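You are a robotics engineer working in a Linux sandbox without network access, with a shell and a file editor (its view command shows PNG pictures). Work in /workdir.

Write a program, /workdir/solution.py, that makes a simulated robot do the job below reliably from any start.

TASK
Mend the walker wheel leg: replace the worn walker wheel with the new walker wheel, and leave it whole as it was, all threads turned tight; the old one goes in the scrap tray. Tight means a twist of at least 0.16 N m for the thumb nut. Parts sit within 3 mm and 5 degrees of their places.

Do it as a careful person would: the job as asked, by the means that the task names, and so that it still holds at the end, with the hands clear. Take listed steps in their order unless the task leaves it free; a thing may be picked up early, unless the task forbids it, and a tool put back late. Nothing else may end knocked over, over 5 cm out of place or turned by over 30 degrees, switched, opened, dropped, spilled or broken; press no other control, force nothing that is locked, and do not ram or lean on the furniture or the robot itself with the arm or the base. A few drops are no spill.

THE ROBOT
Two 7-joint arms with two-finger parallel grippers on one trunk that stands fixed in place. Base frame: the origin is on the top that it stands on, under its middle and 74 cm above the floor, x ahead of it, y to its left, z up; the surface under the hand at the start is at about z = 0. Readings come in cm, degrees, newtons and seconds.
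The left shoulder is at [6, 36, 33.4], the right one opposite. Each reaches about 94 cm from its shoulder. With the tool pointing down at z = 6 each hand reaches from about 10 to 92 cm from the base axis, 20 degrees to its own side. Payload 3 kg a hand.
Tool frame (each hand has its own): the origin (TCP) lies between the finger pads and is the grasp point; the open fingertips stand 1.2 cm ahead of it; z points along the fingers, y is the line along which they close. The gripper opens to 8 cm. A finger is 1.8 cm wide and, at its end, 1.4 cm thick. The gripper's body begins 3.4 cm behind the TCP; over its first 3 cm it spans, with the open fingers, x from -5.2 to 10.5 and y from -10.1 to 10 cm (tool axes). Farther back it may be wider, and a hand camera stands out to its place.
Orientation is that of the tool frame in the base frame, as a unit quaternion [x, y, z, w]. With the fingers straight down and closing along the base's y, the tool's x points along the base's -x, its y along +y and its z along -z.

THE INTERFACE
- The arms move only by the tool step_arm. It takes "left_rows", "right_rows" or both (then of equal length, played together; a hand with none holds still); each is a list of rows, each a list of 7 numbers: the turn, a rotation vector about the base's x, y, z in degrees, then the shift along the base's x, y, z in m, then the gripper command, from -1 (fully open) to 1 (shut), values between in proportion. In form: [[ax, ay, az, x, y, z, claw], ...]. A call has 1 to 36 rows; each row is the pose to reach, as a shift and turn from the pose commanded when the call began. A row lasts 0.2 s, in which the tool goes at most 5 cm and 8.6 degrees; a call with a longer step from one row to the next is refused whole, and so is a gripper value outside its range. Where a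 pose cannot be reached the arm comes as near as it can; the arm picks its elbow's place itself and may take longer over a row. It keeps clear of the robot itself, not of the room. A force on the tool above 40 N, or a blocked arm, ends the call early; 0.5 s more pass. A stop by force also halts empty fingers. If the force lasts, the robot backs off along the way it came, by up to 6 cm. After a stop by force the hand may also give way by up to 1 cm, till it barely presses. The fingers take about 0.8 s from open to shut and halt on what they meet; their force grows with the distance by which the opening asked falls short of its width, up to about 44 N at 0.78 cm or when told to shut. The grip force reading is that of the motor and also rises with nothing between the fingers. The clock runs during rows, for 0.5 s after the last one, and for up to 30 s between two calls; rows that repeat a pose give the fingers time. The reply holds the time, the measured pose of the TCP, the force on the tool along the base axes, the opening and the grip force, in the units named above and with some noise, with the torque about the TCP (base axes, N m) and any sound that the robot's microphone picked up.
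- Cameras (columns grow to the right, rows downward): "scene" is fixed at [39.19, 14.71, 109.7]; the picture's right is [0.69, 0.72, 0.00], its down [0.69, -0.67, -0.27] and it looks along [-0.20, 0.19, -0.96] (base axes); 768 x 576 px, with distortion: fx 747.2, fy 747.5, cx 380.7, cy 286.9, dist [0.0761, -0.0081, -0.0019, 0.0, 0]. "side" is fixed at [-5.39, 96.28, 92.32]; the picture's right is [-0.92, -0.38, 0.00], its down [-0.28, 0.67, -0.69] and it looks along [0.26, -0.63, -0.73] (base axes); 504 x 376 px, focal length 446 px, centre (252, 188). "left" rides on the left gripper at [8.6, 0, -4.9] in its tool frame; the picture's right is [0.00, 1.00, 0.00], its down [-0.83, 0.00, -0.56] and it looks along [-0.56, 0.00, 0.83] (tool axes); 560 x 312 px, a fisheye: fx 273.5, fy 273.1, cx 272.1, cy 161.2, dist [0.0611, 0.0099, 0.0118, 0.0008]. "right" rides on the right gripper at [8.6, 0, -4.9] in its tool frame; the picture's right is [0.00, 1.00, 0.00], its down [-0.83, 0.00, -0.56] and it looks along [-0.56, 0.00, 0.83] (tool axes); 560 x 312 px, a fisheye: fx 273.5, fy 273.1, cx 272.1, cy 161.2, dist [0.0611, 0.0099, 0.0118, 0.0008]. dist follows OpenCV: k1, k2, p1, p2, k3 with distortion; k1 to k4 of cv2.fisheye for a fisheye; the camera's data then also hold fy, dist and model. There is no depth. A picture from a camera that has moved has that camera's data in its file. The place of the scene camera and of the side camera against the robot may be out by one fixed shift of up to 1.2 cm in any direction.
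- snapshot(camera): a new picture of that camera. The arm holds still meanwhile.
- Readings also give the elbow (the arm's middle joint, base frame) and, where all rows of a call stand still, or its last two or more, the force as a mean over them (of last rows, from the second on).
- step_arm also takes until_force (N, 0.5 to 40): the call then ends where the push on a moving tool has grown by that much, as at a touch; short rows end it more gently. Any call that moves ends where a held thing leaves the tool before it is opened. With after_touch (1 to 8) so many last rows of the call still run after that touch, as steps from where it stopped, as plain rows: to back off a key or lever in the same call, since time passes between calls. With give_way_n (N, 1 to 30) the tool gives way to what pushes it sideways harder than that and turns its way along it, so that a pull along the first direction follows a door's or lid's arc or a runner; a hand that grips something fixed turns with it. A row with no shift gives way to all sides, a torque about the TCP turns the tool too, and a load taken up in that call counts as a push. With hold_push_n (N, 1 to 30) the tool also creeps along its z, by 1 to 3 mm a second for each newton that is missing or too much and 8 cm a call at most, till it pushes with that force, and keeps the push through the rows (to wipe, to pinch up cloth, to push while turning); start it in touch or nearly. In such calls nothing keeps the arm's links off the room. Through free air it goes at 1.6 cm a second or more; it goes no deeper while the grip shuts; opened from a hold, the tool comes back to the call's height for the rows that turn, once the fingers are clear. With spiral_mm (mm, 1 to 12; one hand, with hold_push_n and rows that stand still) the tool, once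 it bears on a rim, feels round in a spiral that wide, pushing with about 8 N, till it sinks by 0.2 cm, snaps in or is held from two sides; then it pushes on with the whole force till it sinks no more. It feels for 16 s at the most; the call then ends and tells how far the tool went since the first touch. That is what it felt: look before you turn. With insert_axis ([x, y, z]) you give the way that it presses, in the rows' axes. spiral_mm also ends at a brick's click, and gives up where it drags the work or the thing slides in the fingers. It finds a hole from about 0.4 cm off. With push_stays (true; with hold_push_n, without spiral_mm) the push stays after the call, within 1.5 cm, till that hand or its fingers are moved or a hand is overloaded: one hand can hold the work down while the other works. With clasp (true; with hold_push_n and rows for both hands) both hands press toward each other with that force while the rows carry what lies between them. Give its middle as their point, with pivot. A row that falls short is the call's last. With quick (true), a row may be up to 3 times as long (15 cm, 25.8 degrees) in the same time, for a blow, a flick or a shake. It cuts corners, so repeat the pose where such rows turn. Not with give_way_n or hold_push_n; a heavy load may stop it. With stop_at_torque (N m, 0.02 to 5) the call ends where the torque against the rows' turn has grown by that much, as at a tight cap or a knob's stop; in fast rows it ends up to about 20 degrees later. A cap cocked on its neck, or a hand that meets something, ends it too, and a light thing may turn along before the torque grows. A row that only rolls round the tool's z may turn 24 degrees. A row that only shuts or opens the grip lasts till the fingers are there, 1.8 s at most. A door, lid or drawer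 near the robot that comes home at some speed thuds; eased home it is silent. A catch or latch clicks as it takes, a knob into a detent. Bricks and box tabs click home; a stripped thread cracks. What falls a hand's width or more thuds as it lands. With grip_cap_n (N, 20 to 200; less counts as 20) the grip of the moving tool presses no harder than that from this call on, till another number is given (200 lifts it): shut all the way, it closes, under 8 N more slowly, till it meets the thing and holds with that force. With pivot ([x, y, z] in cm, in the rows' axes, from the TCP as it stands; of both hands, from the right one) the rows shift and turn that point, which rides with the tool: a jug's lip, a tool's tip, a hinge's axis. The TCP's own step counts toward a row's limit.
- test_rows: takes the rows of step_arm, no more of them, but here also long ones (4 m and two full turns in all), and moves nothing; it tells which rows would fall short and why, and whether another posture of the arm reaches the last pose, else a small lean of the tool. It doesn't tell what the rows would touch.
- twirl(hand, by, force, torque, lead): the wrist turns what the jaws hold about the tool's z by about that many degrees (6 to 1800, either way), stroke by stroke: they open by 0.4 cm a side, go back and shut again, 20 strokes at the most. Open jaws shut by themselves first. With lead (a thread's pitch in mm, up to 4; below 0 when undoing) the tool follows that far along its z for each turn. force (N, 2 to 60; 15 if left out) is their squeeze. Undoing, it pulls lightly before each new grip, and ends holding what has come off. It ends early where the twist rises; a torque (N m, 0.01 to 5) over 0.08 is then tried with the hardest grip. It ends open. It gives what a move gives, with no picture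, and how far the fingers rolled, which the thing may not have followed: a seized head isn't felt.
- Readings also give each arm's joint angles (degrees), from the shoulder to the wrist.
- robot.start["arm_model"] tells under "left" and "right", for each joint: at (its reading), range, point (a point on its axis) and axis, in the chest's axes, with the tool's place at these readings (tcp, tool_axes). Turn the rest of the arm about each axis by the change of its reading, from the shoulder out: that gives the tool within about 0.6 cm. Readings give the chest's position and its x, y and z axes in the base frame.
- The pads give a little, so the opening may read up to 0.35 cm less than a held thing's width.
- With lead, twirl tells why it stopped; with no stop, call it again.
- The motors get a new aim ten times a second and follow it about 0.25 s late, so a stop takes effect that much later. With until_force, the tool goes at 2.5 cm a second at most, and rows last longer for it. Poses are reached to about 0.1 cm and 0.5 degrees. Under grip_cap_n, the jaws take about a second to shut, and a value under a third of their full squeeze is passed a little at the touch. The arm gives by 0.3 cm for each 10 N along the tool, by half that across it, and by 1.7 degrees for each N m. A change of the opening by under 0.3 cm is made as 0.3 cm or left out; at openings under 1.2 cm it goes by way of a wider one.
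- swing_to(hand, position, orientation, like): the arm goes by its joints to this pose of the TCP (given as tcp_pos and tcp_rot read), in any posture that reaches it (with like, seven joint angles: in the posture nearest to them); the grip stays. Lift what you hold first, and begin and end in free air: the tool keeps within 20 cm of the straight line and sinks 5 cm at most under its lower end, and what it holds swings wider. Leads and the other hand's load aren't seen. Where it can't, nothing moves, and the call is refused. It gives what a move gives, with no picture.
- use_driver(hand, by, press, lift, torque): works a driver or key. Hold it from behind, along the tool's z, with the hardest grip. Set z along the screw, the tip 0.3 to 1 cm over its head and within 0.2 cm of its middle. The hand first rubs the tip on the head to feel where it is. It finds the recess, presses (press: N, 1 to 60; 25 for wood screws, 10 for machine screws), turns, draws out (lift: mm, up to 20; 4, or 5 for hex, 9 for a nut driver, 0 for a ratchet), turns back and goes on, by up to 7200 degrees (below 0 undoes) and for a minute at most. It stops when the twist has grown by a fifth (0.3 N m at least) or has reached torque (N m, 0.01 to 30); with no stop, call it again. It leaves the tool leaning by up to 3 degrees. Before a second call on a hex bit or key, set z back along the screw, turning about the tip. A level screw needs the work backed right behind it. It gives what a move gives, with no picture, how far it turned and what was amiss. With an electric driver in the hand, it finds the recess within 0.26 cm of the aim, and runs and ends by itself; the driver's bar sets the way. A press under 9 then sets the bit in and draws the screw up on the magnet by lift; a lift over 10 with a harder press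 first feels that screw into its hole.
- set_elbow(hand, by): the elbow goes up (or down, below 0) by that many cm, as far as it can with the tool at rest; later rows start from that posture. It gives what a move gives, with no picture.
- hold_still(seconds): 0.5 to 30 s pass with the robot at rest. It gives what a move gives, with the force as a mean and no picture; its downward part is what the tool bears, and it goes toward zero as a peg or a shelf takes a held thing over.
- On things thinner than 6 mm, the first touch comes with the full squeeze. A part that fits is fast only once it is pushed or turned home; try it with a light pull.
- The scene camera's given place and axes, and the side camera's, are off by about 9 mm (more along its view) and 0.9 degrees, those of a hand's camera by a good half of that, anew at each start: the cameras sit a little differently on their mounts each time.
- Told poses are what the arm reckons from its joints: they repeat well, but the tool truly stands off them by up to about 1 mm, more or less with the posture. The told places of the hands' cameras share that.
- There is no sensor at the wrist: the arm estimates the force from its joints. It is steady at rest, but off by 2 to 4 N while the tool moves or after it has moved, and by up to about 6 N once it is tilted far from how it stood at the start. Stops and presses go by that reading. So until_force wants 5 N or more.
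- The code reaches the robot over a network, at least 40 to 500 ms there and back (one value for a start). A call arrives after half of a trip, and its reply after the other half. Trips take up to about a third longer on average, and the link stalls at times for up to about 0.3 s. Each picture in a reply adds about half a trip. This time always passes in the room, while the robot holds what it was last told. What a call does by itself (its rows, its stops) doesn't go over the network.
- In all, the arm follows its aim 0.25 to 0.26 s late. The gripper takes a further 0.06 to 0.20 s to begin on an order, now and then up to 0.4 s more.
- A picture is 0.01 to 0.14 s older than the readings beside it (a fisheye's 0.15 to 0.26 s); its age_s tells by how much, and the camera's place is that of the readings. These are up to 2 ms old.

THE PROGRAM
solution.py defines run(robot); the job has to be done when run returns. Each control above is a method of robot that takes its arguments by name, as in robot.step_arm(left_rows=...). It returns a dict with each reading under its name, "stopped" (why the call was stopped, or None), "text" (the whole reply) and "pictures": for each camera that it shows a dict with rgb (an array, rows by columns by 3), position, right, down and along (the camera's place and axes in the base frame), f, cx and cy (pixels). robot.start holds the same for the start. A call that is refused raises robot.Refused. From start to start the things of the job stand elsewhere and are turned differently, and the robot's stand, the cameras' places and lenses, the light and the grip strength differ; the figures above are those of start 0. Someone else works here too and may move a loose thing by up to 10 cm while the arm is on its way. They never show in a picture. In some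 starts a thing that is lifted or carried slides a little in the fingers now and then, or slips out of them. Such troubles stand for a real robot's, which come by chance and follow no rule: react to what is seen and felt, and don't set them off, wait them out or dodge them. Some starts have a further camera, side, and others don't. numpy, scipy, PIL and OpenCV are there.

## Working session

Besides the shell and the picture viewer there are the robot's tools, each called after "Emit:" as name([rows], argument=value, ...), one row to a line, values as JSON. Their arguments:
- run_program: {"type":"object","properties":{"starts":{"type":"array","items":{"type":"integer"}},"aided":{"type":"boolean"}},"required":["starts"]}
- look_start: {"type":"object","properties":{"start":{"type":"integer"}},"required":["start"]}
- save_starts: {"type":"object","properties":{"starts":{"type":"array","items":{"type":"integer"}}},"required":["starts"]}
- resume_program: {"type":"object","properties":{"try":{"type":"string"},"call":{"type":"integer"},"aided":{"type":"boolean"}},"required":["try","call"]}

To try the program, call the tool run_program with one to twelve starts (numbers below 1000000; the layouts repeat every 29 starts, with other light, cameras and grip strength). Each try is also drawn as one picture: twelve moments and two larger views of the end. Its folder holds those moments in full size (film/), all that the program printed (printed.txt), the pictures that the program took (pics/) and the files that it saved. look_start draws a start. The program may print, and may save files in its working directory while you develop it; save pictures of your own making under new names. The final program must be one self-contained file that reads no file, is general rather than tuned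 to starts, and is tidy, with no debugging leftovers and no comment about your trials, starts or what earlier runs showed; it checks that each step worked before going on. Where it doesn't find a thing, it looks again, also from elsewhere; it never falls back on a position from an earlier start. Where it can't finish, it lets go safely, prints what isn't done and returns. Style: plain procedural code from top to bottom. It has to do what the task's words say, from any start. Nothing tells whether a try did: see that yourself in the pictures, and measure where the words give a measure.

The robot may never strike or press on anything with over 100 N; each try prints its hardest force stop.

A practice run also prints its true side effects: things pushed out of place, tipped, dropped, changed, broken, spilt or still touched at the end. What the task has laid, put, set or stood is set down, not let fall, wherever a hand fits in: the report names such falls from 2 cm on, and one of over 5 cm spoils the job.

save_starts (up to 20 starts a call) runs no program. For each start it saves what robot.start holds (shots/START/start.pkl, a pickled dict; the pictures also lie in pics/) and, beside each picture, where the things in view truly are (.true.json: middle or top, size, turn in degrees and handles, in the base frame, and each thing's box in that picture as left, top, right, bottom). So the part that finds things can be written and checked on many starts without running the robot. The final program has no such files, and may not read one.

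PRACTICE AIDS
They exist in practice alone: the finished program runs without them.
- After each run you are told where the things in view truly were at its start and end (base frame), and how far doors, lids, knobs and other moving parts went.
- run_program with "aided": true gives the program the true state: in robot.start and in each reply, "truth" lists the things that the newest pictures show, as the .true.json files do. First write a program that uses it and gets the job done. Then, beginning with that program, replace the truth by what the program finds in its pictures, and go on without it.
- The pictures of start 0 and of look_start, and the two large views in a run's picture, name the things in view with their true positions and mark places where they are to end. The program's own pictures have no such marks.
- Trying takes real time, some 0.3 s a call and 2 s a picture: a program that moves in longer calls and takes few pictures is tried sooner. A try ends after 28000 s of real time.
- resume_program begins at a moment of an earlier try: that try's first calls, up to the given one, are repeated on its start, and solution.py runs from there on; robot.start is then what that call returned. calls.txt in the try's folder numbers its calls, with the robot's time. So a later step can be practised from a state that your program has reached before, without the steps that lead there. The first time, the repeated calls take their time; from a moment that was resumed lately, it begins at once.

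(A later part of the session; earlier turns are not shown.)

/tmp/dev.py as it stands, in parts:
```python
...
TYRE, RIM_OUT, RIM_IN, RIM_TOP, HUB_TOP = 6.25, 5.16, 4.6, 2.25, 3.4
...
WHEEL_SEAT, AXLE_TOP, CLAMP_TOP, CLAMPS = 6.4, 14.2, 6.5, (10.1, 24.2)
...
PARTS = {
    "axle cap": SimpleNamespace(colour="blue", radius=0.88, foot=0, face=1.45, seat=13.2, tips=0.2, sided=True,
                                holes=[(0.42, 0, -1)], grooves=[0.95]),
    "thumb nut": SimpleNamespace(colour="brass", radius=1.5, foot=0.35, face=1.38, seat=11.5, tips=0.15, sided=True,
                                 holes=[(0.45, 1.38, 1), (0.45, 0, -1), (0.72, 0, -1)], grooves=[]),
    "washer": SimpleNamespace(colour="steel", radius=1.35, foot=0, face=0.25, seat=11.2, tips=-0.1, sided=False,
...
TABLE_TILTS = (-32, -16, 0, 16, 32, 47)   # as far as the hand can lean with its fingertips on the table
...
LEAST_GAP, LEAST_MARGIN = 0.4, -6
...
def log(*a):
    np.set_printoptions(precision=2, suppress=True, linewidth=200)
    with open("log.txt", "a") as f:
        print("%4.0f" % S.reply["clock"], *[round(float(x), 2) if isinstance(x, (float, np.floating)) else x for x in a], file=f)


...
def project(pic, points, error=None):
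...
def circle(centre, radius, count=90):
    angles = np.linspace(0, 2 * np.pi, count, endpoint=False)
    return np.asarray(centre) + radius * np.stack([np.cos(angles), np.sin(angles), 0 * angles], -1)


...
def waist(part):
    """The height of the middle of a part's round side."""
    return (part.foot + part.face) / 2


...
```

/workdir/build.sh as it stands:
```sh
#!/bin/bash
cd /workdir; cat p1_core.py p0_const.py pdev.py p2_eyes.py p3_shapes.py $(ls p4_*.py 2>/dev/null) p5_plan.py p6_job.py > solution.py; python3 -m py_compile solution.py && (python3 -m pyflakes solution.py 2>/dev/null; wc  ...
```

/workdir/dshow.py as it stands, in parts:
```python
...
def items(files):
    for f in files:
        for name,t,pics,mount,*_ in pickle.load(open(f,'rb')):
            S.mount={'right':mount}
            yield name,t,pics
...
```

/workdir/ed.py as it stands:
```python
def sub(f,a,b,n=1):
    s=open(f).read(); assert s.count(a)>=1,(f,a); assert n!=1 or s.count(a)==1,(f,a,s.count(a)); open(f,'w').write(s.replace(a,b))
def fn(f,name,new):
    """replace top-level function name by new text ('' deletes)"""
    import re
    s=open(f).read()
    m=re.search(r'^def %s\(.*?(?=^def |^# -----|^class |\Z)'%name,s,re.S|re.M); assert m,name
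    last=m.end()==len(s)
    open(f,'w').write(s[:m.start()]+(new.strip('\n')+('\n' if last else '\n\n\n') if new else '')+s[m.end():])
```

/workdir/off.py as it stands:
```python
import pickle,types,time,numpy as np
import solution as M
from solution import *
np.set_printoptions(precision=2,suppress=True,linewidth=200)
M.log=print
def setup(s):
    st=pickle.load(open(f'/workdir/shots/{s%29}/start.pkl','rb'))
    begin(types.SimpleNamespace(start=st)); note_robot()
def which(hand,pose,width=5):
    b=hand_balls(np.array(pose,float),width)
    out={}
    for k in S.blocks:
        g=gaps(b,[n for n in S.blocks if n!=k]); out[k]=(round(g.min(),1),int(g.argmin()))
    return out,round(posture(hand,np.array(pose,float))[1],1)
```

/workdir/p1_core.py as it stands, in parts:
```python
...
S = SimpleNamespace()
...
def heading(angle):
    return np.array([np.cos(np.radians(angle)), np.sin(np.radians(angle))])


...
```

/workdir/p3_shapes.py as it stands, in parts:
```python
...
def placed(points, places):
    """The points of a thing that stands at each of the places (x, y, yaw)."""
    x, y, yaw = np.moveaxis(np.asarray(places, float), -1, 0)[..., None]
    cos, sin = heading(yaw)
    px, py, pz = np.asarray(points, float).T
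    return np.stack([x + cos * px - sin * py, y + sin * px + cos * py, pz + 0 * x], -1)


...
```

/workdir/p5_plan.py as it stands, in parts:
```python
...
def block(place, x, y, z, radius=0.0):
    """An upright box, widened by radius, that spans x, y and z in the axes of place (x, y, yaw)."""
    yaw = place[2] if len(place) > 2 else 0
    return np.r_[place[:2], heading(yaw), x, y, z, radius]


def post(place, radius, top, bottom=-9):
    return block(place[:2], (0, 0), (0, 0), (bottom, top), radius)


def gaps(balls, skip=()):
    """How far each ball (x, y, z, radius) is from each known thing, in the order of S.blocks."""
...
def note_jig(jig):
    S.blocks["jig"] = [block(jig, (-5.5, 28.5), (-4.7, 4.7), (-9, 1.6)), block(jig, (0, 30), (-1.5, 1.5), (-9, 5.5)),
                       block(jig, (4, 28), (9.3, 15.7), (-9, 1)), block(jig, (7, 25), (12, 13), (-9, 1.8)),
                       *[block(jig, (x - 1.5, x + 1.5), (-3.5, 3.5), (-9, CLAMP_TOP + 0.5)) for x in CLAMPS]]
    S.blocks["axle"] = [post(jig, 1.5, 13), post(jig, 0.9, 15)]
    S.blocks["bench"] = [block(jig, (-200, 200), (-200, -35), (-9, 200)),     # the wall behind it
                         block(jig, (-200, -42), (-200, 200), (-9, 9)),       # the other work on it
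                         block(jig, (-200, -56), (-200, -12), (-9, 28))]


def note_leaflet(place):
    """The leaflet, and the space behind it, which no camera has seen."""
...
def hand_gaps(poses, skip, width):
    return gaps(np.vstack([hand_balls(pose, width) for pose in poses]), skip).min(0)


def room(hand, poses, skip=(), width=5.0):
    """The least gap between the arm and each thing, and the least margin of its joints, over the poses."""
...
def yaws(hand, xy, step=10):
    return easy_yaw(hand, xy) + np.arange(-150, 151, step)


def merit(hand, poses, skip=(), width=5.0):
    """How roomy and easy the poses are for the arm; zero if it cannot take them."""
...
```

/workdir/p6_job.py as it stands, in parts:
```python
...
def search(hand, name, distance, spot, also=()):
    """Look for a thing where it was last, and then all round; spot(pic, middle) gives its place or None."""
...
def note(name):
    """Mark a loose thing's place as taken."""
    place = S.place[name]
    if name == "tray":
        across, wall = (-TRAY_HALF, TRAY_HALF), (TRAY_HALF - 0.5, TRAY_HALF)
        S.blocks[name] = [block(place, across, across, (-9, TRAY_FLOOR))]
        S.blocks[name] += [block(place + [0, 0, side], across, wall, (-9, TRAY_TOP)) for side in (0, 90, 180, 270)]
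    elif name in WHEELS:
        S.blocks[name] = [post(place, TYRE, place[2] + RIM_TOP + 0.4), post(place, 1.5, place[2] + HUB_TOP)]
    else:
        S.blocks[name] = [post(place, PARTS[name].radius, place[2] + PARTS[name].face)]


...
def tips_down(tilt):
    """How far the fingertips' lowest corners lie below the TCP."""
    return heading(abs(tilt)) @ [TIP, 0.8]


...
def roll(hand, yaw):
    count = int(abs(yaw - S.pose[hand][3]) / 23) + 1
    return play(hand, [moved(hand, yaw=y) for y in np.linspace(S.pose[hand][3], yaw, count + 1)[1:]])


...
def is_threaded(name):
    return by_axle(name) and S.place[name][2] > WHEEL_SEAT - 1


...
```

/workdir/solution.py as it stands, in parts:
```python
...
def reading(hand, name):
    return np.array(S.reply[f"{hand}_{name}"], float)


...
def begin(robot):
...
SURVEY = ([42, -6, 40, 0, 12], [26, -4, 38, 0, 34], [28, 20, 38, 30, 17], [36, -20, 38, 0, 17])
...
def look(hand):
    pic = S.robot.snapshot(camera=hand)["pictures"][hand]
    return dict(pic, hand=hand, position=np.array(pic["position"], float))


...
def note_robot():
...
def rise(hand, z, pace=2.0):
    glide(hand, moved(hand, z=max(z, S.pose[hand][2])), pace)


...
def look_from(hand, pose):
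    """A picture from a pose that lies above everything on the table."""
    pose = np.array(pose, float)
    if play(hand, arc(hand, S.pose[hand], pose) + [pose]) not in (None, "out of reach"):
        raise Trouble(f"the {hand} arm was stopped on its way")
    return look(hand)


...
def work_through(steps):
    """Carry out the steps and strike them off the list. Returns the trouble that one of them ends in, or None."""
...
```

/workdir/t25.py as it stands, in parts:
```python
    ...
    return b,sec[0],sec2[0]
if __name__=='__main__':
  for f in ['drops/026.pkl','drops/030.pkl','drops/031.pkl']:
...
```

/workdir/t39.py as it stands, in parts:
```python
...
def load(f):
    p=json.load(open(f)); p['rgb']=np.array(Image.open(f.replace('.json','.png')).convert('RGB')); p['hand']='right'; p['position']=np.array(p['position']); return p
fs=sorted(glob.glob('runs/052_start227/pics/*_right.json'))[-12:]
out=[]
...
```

View /workdir/m.png

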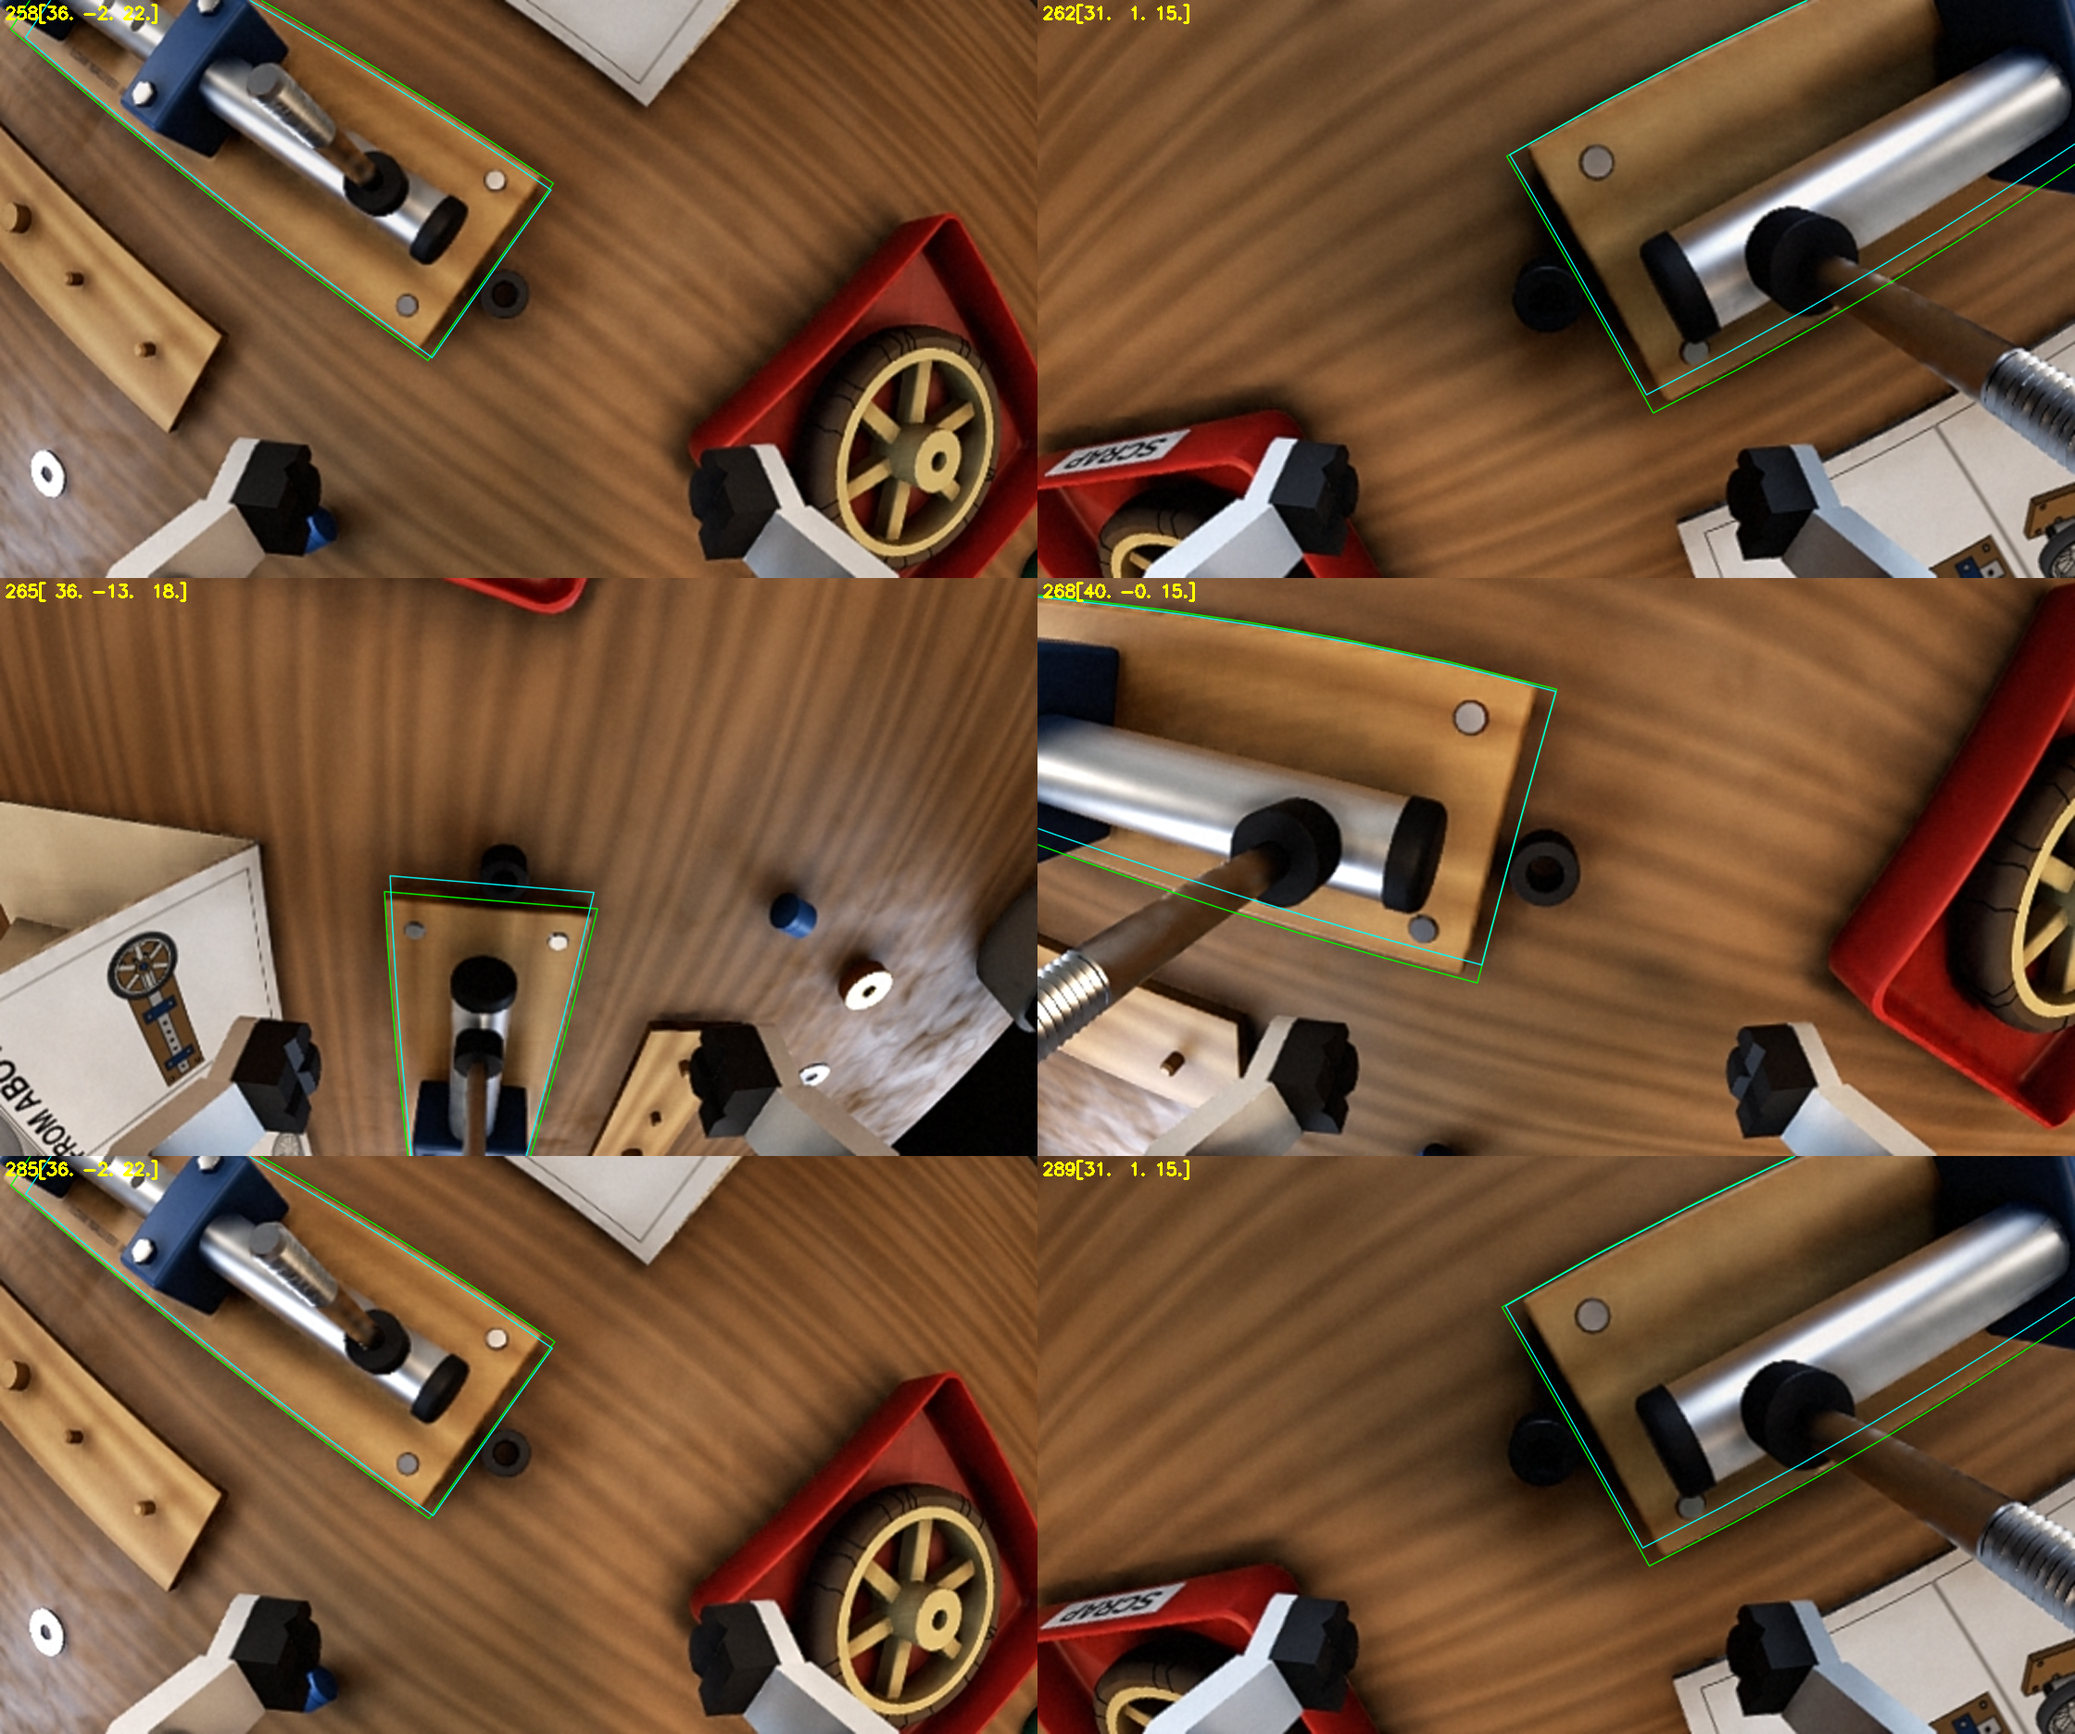

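```bash
cd /workdir && cat > t40.py <<'EOF'
import json,glob,sys
from off import *
from PIL import Image
setup(227); S.mount['right']=np.array([-0.05,0.43,0.06,0.87,0.07,-0.88])
jig=np.array([36.03,4.03,90.0])
def load(f):
    p=json.load(open(f)); p['rgb']=np.array(Image.open(f.replace('.json','.png')).convert('RGB')); p['hand']='right'; p['position']=np.array(p['position']); return p
P={n:load(f'runs/052_start227/pics/{n}_right.json') for n in (258,262,265,268)}
off={258:(0,0),262:(1050,0),265:(0,585),268:(1050,585)}
def tri(**obs):
    def r(v): return np.ravel([project(P[int(k[1:])],placed([v],jig)[0])-((np.array(px)-off[int(k[1:])])/1.875-0.5) for k,px in obs.items()])
    f=least_squares(r,[0,0,1]); return f.x.round(2),abs(f.fun).max().round(1)
if __name__=='__main__':
    print('A',tri(p258=(546,176),p262=(1548,150),p265=(392,908),p268=(1552,697)))
    print('B',tri(p258=(423,355),p262=(1686,406),p265=(600,925),p268=(1482,983)))
    print('screw',tri(p258=(501,182),p262=(1616,163),p265=(419,942),p268=(1488,726)))
    print('peg',tri(p258=(141,355),p265=(662,1134),p268=(1182,1081)))
    print('pegboard',tri(p258=(226,339),p265=(660,1040),p268=(1252,1040)))
    def poly(im,pic,pts,col,k=2):
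        pts=np.array(pts,float); dense=np.vstack([np.linspace(a,b,12) for a,b in zip(pts,np.roll(pts,-1,0))])
        cv2.polylines(im,[np.int32((project(pic,placed(dense,jig))+0.5)*k*16)],True,col,1,cv2.LINE_AA,4)
    out=[]
    first=load(sorted(glob.glob('runs/052_start227/pics/*_right.json'))[3]); last=load(sorted(glob.glob('runs/052_start227/pics/*_right.json'))[-8])
    for p in [*P.values(),first,last]:
        im=cv2.resize(p['rgb'],None,fx=2,fy=2,interpolation=cv2.INTER_CUBIC)
        poly(im,p,[[-4,-4.5,1.2],[-4,4.5,1.2],[28.5,4.5,1.2],[28.5,-4.5,1.2]],(0,255,0))
        a=np.linspace(0,2*np.pi,24,endpoint=False)
        for x in (-2.4,8.6): poly(im,p,np.c_[0*a+x,1.3*np.cos(a),4.2+1.3*np.sin(a)],(0,255,255))
        poly(im,p,circle([0,0,6.4],1.0,24),(255,0,255)); poly(im,p,circle([0,0,14.2],0.4,24),(255,0,255))
        for x in CLAMPS:
            for z in (1.2,6.5): poly(im,p,[[x-1.5,-3.5,z],[x-1.5,3.5,z],[x+1.5,3.5,z],[x+1.5,-3.5,z]],(255,255,0))
        poly(im,p,[[4,9.3,1],[4,15.7,1],[28,15.7,1],[28,9.3,1]],(0,255,0))
        out.append(im)
    Image.fromarray(np.vstack([np.hstack(out[i:i+2]) for i in range(0,len(out),2)])).save('m.png')
EOF
python3 t40.py
```

```text
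A (array([ -2.36,  -3.1 , -11.21]), np.float64(56.8))
B (array([-4.3 ,  1.02,  6.55]), np.float64(47.0))
screw (array([-0.69, -1.9 , -7.46]), np.float64(38.5))
peg (array([5.18, 9.94, 4.34]), np.float64(11.4))
pegboard (array([3.83, 9.42, 0.83]), np.float64(2.1))
```

View /workdir/m.png

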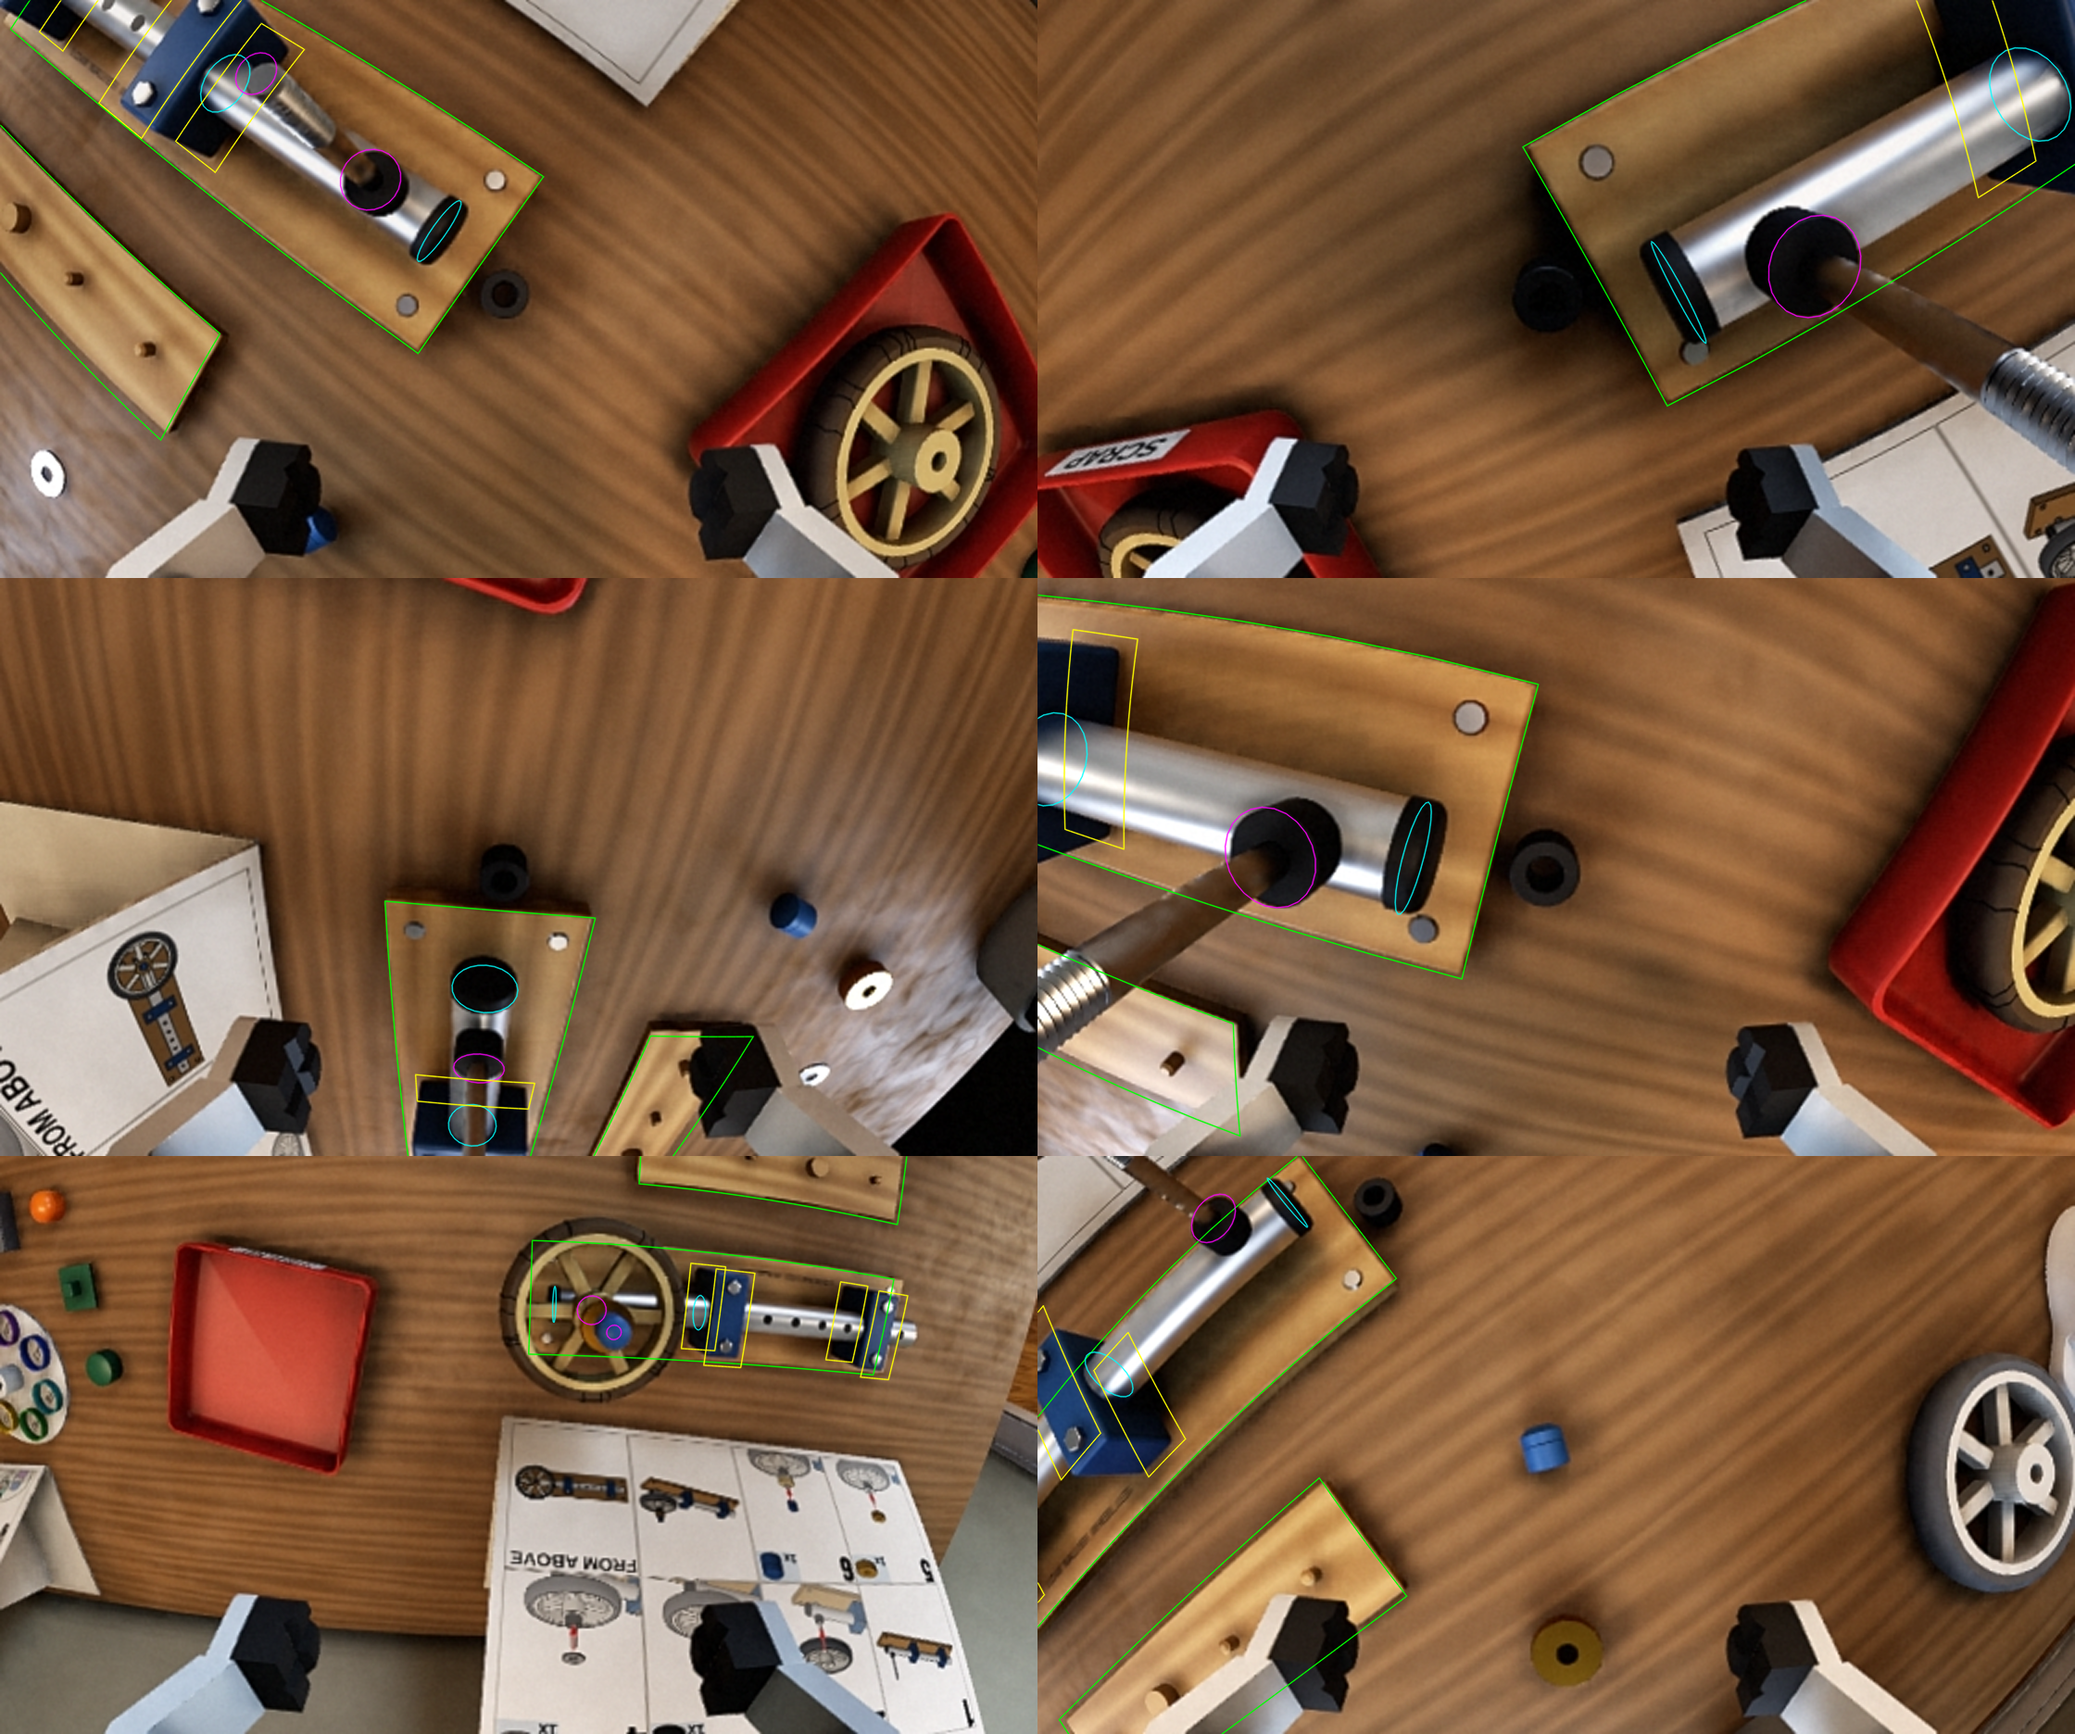

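```bash
cd /workdir && cat > t41.py <<'EOF'
import glob,re,numpy as np
np.set_printoptions(precision=1,suppress=True)
vec=lambda t:np.array(t.split(),float)
n=0
for f in sorted(glob.glob('runs/0[3-9]*/log.txt')):
    L=open(f).read()
    m=re.search(r'mount right \[(.*?)\]',L)
    s=re.search(r'survey \S+ \[(.*?)\]',L)
    if not s or 'PLANTED' in L or 'TRUE' in L: continue
    n+=1
    axle=vec(s[1])[:2]
    lines=L.split('\n')
    for i,l in enumerate(lines):
        k=re.search(r'SLIP (.*?) \[(.*?)\]',l)
        if k:
            found=next((re.search(r'search %s \[.*?\] \[(.*?)\]'%k[1],x) for x in lines[i:] if re.search(r'search %s \[.*?\] \[(.*?)\]'%k[1],x)),None)
            at=vec(k[2]); 
            print(f[5:17],k[1].ljust(10),at-[*axle,0],None if not found else vec(found[1])-[*axle,0], None if not found else np.linalg.norm(vec(found[1])[:2]-at[:2]).round(1))
print(n)
EOF
python3 t41.py; ls t3[4-7].py; grep -l "def fetch\|reach" t3[4-7].py; cat t37.py
```

```text
032_start127 spacer     [-20.3  10.5   7.2] [-20.2  10.6  -0.1] 0.1
032_start132 spacer     [-7.7 -0.7 14.3] [-11.4  -3.5  -0.1] 4.6
032_start23/ washer     [-8.5  5.4 13.1] [-13.9   6.9   0.7] 5.7
032_start23/ washer     [-21.8   8.9   7.6] [-19.1   8.4  -0.1] 2.7
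032_start24/ thumb nut  [-24.2   6.3   7.2] [-24.2   6.3  -0. ] 0.1
032_start35/ washer     [ -1.4 -12.3  16.6] [ -1.7 -12.2  -0.1] 0.3
035_start134 washer     [-21.7   0.3   8.3] [-17.9   0.7   0.1] 3.9
035_start134 thumb nut  [-12.6 -15.9   7.6] [-11.7 -20.2  -0.4] 4.3
035_start138 thumb nut  [-9.4 -2.5 18.7] [-12.7  -4.6  -0.2] 3.9
035_start142 axle cap   [-13.6  -1.7  16.2] [-17.3  -4.4   0. ] 4.6
035_start143 washer     [ -1.9 -14.    7. ] [ -1.7 -14.    0. ] 0.2
036_start128 worn wheel [  3.6 -12.5  22.6] [ 4.2 -7.9  1.8] 4.6
036_start134 worn wheel [  9.  -21.9  12.7] [  8.8 -22.1   0. ] 0.3
036_start134 new wheel  [-0.5  0.1 22.9] [ -4.5 -19.9   1.8] 20.4
036_start134 new wheel  [-0.5  0.  11.6] [-0.3  0.4  6.4] 0.4
036_start134 new wheel  [-0.5  0.  14. ] [-0.5  0.   6.4] 0.0
036_start134 new wheel  [-0.6  0.1 20.1] [-0.6  0.4  6.4] 0.4
036_start134 new wheel  [-0.5 -0.1 11.6] None None
036_start135 worn wheel [  3.8 -13.8  22.6] [  2.4 -21.9   1.8] 8.3
036_start135 new wheel  [-0.4  0.7 19.5] None None
036_start136 worn wheel [ 0.4  0.5 19.1] [0.4 0.5 6.4] 0.0
036_start136 new wheel  [ 0.4  0.4 19.5] [ -6.1 -25.8   1.8] 27.0
036_start137 worn wheel [  5.5 -26.4  12.7] [  5.7 -25.6   0. ] 0.8
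036_start137 new wheel  [-13.8  -6.6  12.7] [-14.2  -7.    0. ] 0.6
036_start138 worn wheel [ 7.3 -8.9 20.1] [24.1 -8.5  1.8] 16.8
036_start138 new wheel  [-6.7  1.9 22.9] [-9.9 -0.9  0. ] 4.3
036_start141 worn wheel [  0.9 -10.2  22.6] [ -4.7 -16.2   1.8] 8.2
036_start144 worn wheel [  2.6 -13.5  19.3] [  1.4 -17.5   1.8] 4.2
036_start144 new wheel  [-0.2 -0.5 19.4] [-0.2 -0.5  6.4] 0.0
040_start163 thumb nut  [ -8.6 -11.8   7.5] [ -8.3 -11.5  -0. ] 0.3
040_start170 thumb nut  [ 0.2 -0.3 16.6] None None
044_start182 thumb nut  [-1.   0.5 16.9] [-25.1 -25.2   0.5] 35.2
044_start182 washer     [-23.    0.5   7.6] None None
044_start197 thumb nut  [ 20.4 -16.4   7.2] [ 19.8 -16.6  -0. ] 0.6
045_start182 worn wheel [-1.   0.4 13.4] [-1.   0.4  6.4] 0.0
048_start186 washer     [ 1.1  0.7 14.1] None None
048_start186 thumb nut  [  4.7 -17.2   7.2] [  1.3 -21.7  -0.4] 5.6
048_start192 worn wheel [-0.3  0.3 13.6] [-0.1  0.3  6.4] 0.2
050_start214 washer     [ 0.5 -0.3 15.7] None None
051_start223 thumb nut  [-23.9   5.7   7.2] [-31.7   5.3  -0.2] 7.7
051_start224 thumb nut  [-0.   0.2 16.1] None None
051_start230 washer     [ -1.9 -14.1   7.2] [ -1.7 -13.9  -0.1] 0.2
051_start230 thumb nut  [-13.3   0.9  18.6] [-13.4   0.7  -0.1] 0.2
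051_start232 thumb nut  [ 11.5 -26.6   7.5] [ 11.4 -25.7   0. ] 0.9
052_start227 axle cap   [-16.1  -4.2   3. ] [-14.6  -4.8   0.2] 1.6
052_start227 spacer     [  4.8 -11.4   9.3] [-0.7 -5.8 -0.2] 7.8
108
t34.py
t35.py
t36.py
t37.py
from off import *
setup(227)
S.axle=np.array([36.,4]); note_jig(np.r_[S.axle,90]); note_leaflet(np.array([57.7,18.2,85]))
S.place['tray']=np.array([40.6,-22.2,75]); note('tray')
def options(name,middle,tilts,asides,hand='right'):
    part=PARTS[name]; width=2*part.radius+1.2; out=[]
    for yaw,tilt,aside,short in product(yaws(hand,middle,15),tilts,asides,(0,0.7,1.4)):
        z=max(middle[2]+0.4,tips_down(tilt)+min(part.tips,0.15))+short
        poses=np.array([[*middle[:2]+aside*heading(yaw),z+up,yaw,tilt] for up in (5,0)])
        if hand_gaps(poses[1:],(),width).min()>LEAST_GAP:
            out.append((merit(hand,poses,width=width)>0,tilt,aside,short))
    return out
for wheel in (1,0):
  if wheel: S.place[NEW]=np.r_[S.axle,WHEEL_SEAT]; note(NEW)
  else: del S.blocks[NEW]
  for name in ('axle cap','washer'):
    for ang in (180,225,270,0):
        s=''
        for d in (5.7,6.5,7,7.5,8,8.5,9,9.5,10):
            m=np.r_[S.axle+d*heading(ang),waist(PARTS[name])]
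            if gaps(np.array([[*m[:2],0.5,PARTS[name].radius]]))[0,list(S.blocks).index('jig')]<-0.3: s+='    -   '; continue
            o=options(name,m,TABLE_TILTS,(0,-0.4,0.4))
            s+=' %3d/%-3d'%(sum(x[0] for x in o),len(o))
        print(wheel,name,ang,s)
```

```bash
cd /workdir && python3 - <<'EOF'
from ed import *
sub('p5_plan.py','''block(jig, (-5.5, 28.5), (-4.7, 4.7), (-9, 1.6)), block(jig, (0, 30), (-1.5, 1.5), (-9, 5.5)),''','''block(jig, (-4, 30), (-4.5, 4.5), (-9, 1.2)), block(jig, (-2.7, 30), (-1.3, 1.3), (-9, 5.5)),''')
sub('p5_plan.py','''[post(jig, 1.5, 13), post(jig, 0.9, 15)]''','''[post(jig, 1, WHEEL_SEAT), post(jig, 0.5, AXLE_TOP)]''')
sub('p6_job.py','''post(place, 1.5, place[2] + HUB_TOP)]
''','''post(place, 1.5, place[2] + HUB_TOP)]
        if is_threaded(name):
            S.blocks[name] += [post(place, part.radius, part.seat + part.face + 0.3) for part in PARTS.values()]
''')
EOF
./build.sh; nproc; cat > t42.py <<'EOF'
import sys
from off import *
from multiprocessing import Pool
setup(227)
S.axle=np.array([36.,4]); note_jig(np.r_[S.axle,90]); note_leaflet(np.array([57.7,18.2,85]))
S.place['tray']=np.array([40.6,-22.2,75]); note('tray')
name=sys.argv[1]; part=PARTS[name]
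if len(sys.argv)>2: S.place[NEW]=np.r_[S.axle,WHEEL_SEAT]; note(NEW)
def options(middle,floor,hand):
    width=2*part.radius+1.2; best=0
    for short,aside,tilt,yaw in product((0,0.7,1.4),(0,-0.4,0.4),TABLE_TILTS,yaws(hand,middle,15)):
        z=max(middle[2]+0.4,floor+tips_down(tilt)+min(part.tips,0.15))+short
        poses=np.array([[*middle[:2]+aside*heading(yaw),z+up,yaw,tilt] for up in (5,0)])
        if hand_gaps(poses[1:],(),width).min()>LEAST_GAP:
            best=max(best,1)
            if merit(hand,poses,width=width)>0: return 3 if short<1 else 2
    return best
def cell(xy):
    d=np.array(xy); m=S.axle+d
    u,v=d[1],-d[0]
    onbase=-4<u<30 and abs(v)<4.5
    g=np.hypot(max(-4-u,0,u-30),max(abs(v)-4.5,0))
    if not onbase and g<part.radius-0.1: return ' '
    if onbase and (any(abs(u-c)<1.2+part.radius and abs(v)<3+part.radius for c in CLAMPS)): return '#'
    if gaps(np.array([[*m,0.3,part.radius-0.8]]))[0,list(S.blocks).index('leaflet')]<0: return 'L'
    floor=1.2*onbase
    r=options(np.r_[m,floor+waist(part)],floor,'right')
    if r<2:
        l=options(np.r_[m,floor+waist(part)],floor,'left')
        if l>=2: return 'l'
    return 'Xxs.'[r] if not onbase else 'Bbs,'[r]
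xs=np.arange(14.5,-12,-1.); ys=np.arange(30.5,-12,-1.5)
with Pool() as p: R=p.map(cell,[(x,y) for x in xs for y in ys],4)
for i,x in enumerate(xs): print('%5.1f'%x,' '.join(R[i*len(ys):(i+1)*len(ys)]))
print('     ',' '.join('|' if abs(y)<0.8 else ' ' for y in ys))
EOF
time python3 t42.py spacer
```

```text
1665 solution.py
2
 14.5 L L L L L L L L L L L L L L L L L L L L L L L L L L X X X
 13.5 L L L L L L L L L L L L L L L L L L L L L L L L L L X X s
 12.5 X X X X X X L L L L L L L L L L L L L L L L L L L L X X s
 11.5 . X s X X X X X X X X X X X L L L L L L L L L L L L X l .
 10.5 . s s X X X X X X s X X X X X X X X X X X X L L L L l l .
  9.5 s s s s X X X s s s s l X X X X X X X X X X X X X s . s .
  8.5 s s s s s s s s s s s s s l X X l X X X X X X l . . . . .
  7.5 s . . . . . . . s s s s s X X s l X l X s X s . . . . . .
  6.5 . . . . . . . . . . . . . . . s s s s X s s s . . . . . .
  5.5 . s . . . . . . . . . . . . . s s s s s s X s s . . . . .
  4.5                                                 . . . . .
  3.5   l B # # # s B , , , B s # # # B , , B B B ,   s . . . .
  2.5   B B # # # B B B s B B B # # # B B B B B B B   s . . . .
  1.5   B B # # # B B B B B B B # # # B B B B B B l   s . . . .
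  0.5   B B # # # B B B B B B B # # # B B B B B B B   s . . . .
 -0.5   B B # # # B B B B B B B # # # B B B B B B B   s . . . .
 -1.5   B B # # # B B B B B B B # # # B B B B B B ,   s . . . .
 -2.5   B B # # # B B B l B B B # # # B B l b B B ,   s . . . .
 -3.5   , B # # # B B , , , B s # # # B , , , b b ,   . . . . .
 -4.5                                                 . . . . .
 -5.5 . s s s s s s s s s . . . . . . . . . . . . . . . . . . .
 -6.5 . s s . . . . . . . . . . . . . . . . . . . . . . . . . .
 -7.5 . . s s . . . . . . . . . . . . . . . . . . . . . . . . .
 -8.5 . . . s s s s s . . . . . . . . . . . . . . . . . . . . .
 -9.5 . s s s s s s s s s s s s s s s s . . . . . . . . . . . .
-10.5 . . s s s s s s s s s s s s s s s s s . . . . . . . . . .
-11.5 . s s s s X X X X X X x l s s s s s s . . . . . . . . . .
                                              |                
real	1m8.658s
user	2m15.680s
sys	0m0.075s
```

```bash
cd /workdir && cat > t43.py <<'EOF'
from off import *
setup(227)
S.axle=np.array([36.,4]); note_jig(np.r_[S.axle,90]); note_leaflet(np.array([57.7,18.2,85]))
S.place['tray']=np.array([40.6,-22.2,75]); note('tray')
part=PARTS['spacer']; middle=np.array([35.55,-1.58,0.7]); width=2*part.radius+1.2
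for yaw,tilt in product((60,90,120,180),(-32,-16,0,16,32,47)):
    z=max(middle[2]+0.4,tips_down(tilt)+min(part.tips,0.15))
    poses=np.array([[*middle[:2],z+up,yaw,tilt] for up in (5,0)])
    print(yaw,tilt,[which('right',p,width) for p in poses[1:]], room('right',poses,(),width)[0].min().round(1), merit('right',poses,width=width))
EOF
python3 t43.py | sed 's/np.float64//g'
```

```text
60 -32 [({'robot': ((13.7), 162), 'jig': ((-0.6), 13), 'axle': ((2.4), 104), 'bench': ((22.7), 159), 'leaflet': ((5.4), 124), 'tray': ((0.7), 101)}, (-8.3))] -0.6 0
60 -16 [({'robot': ((19.4), 78), 'jig': ((-0.5), 13), 'axle': ((0.7), 104), 'bench': ((25.2), 99), 'leaflet': ((4.3), 124), 'tray': ((0.8), 101)}, (18.4))] -0.5 0
60 0 [({'robot': ((20.7), 138), 'jig': ((-0.8), 103), 'axle': ((-1.0), 104), 'bench': ((26.1), 123), 'leaflet': ((3.1), 124), 'tray': ((2.3), 101)}, (30.8))] -1.0 0
60 16 [({'robot': ((21.5), 138), 'jig': ((-1.7), 103), 'axle': ((-2.8), 152), 'bench': ((24.8), 33), 'leaflet': ((2.2), 124), 'tray': ((4.8), 101)}, (41.0))] -2.8 0
60 32 [({'robot': ((22.3), 138), 'jig': ((-2.1), 103), 'axle': ((-2.2), 152), 'bench': ((23.1), 165), 'leaflet': ((1.5), 124), 'tray': ((7.2), 101)}, (54.0))] -2.2 0
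60 47 [({'robot': ((23.1), 138), 'jig': ((-2.1), 49), 'axle': ((-1.7), 62), 'bench': ((20.4), 165), 'leaflet': ((0.5), 124), 'tray': ((8.4), 5)}, (56.1))] -2.1 0
90 -32 [({'robot': ((17.8), 162), 'jig': ((0.5), 13), 'axle': ((3.0), 86), 'bench': ((21.3), 159), 'leaflet': ((2.1), 124), 'tray': ((-1.6), 119)}, (35.6))] -1.6 0
90 -16 [({'robot': ((20.0), 78), 'jig': ((0.4), 85), 'axle': ((1.2), 86), 'bench': ((24.7), 99), 'leaflet': ((2.0), 136), 'tray': ((-0.8), 119)}, (35.4))] -0.8 0
90 0 [({'robot': ((19.7), 78), 'jig': ((-0.8), 85), 'axle': ((-0.5), 86), 'bench': ((25.0), 33), 'leaflet': ((2.1), 136), 'tray': ((1.8), 119)}, (30.8))] -0.8 0
90 16 [({'robot': ((19.7), 78), 'jig': ((-1.7), 85), 'axle': ((-3.5), 152), 'bench': ((25.0), 33), 'leaflet': ((2.3), 136), 'tray': ((4.7), 119)}, (39.3))] -3.5 0
90 32 [({'robot': ((19.7), 162), 'jig': ((-2.1), 85), 'axle': ((-3.6), 152), 'bench': ((25.0), 33), 'leaflet': ((2.0), 124), 'tray': ((7.3), 119)}, (50.0))] -3.6 0
90 47 [({'robot': ((17.7), 162), 'jig': ((-2.4), 49), 'axle': ((-2.2), 56), 'bench': ((25.0), 33), 'leaflet': ((1.4), 124), 'tray': ((9.2), 17)}, (59.0))] -2.4 0
120 -32 [({'robot': ((23.1), 126), 'jig': ((-0.6), 1), 'axle': ((2.2), 86), 'bench': ((22.7), 159), 'leaflet': ((1.7), 136), 'tray': ((-0.2), 119)}, (36.3))] -0.6 0
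120 -16 [({'robot': ((22.1), 126), 'jig': ((-0.5), 1), 'axle': ((0.6), 86), 'bench': ((24.8), 33), 'leaflet': ((2.5), 136), 'tray': ((0.4), 119)}, (34.3))] -0.5 0
120 0 [({'robot': ((21.2), 126), 'jig': ((-0.8), 85), 'axle': ((-0.9), 86), 'bench': ((26.1), 135), 'leaflet': ((3.2), 136), 'tray': ((2.5), 119)}, (30.8))] -0.9 0
120 16 [({'robot': ((19.6), 78), 'jig': ((-1.7), 85), 'axle': ((-2.3), 152), 'bench': ((26.7), 135), 'leaflet': ((4.0), 136), 'tray': ((5.1), 119)}, (36.7))] -2.3 0
120 32 [({'robot': ((16.0), 162), 'jig': ((-1.4), 37), 'axle': ((-2.5), 44), 'bench': ((27.4), 135), 'leaflet': ((4.4), 136), 'tray': ((7.3), 119)}, (43.3))] -2.5 0
120 47 [({'robot': ((12.4), 162), 'jig': ((-2.4), 37), 'axle': ((-2.6), 38), 'bench': ((27.9), 135), 'leaflet': ((4.6), 136), 'tray': ((8.0), 17)}, (50.6))] -2.6 0
180 -32 [({'robot': ((28.1), 84), 'jig': ((-1.2), 7), 'axle': ((-0.4), 38), 'bench': ((16.2), 165), 'leaflet': ((-1.6), 118), 'tray': ((1.7), 143)}, (48.2))] -1.6 0
180 -16 [({'robot': ((26.3), 84), 'jig': ((-1.2), 7), 'axle': ((-1.2), 38), 'bench': ((22.8), 165), 'leaflet': ((0.0), 118), 'tray': ((1.9), 143)}, (38.7))] -1.2 0
180 0 [({'robot': ((24.7), 84), 'jig': ((-1.2), 7), 'axle': ((-1.7), 44), 'bench': ((25.0), 99), 'leaflet': ((1.9), 118), 'tray': ((1.7), 131)}, (30.8))] -1.7 0
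180 16 [({'robot': ((20.6), 156), 'jig': ((-1.2), 7), 'axle': ((-0.7), 38), 'bench': ((26.0), 81), 'leaflet': ((4.7), 118), 'tray': ((1.8), 131)}, (34.8))] -1.2 0
180 32 [({'robot': ((14.8), 156), 'jig': ((-1.1), 7), 'axle': ((0.4), 38), 'bench': ((26.0), 81), 'leaflet': ((7.5), 118), 'tray': ((1.9), 143)}, (35.2))] -1.1 0
180 47 [({'robot': ((8.4), 162), 'jig': ((-0.8), 7), 'axle': ((1.0), 8), 'bench': ((26.0), 81), 'leaflet': ((9.5), 16), 'tray': ((1.8), 143)}, (33.3))] -0.8 0
```

```bash
cd /workdir && grep -n " 29[6-9]\.\| 30[0-3]\." runs/052_start227/calls.txt; cat > probe_227.py <<'EOF'


def run(robot):
    begin(robot)
    note_robot()
    S.axle = np.array([36.06, 4.06])
    S.mount["right"] = np.array([-0.05, 0.43, 0.06, 0.87, 0.07, -0.88])
    note_jig(np.r_[S.axle, 89.8])
    note_leaflet(np.array([58.3, 18.39, 86.1]))
    S.width["right"] = float(reading("right", "gripper_width"))
    S.calibrated.add("right")
    S.resting["left"] = np.array([41.33, 52.95, 39.49, 0, 0])
    for n, p in {WORN: [40.66, -22.3, 0.4], NEW: [5.86, -18.74, 0], "tray": [40.66, -22.3, -15], "axle cap": [21.6, -0.52, 0.19],
                 "thumb nut": [14.09, 4.03, 0], "washer": [12.06, 14.07, 0], "spacer": [35.58, -1.52, 0]}.items():
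        S.place[n] = np.array(p, float); note(n)
    S.ready = {"thumb nut", "washer", "axle cap"}
    rise("right", 32)
    S.overview = [look_from("right", p) for p in SURVEY[:2]]
    print(work_through([("gather", gather)]))
    rise("right", 25)
    look("right")
    print(open("log.txt").read())
EOF
./build.sh; cat probe_227.py >> solution.py
```

```text
178:178 296.0 s step_arm
179:179 297.0 s step_arm
180:180 298.8 s step_arm
181:181 298.9 s snapshot
182:182 299.1 s test_rows
183:183 301.5 s step_arm
184:184 301.6 s snapshot
185:185 302.0 s test_rows
1665 solution.py
```

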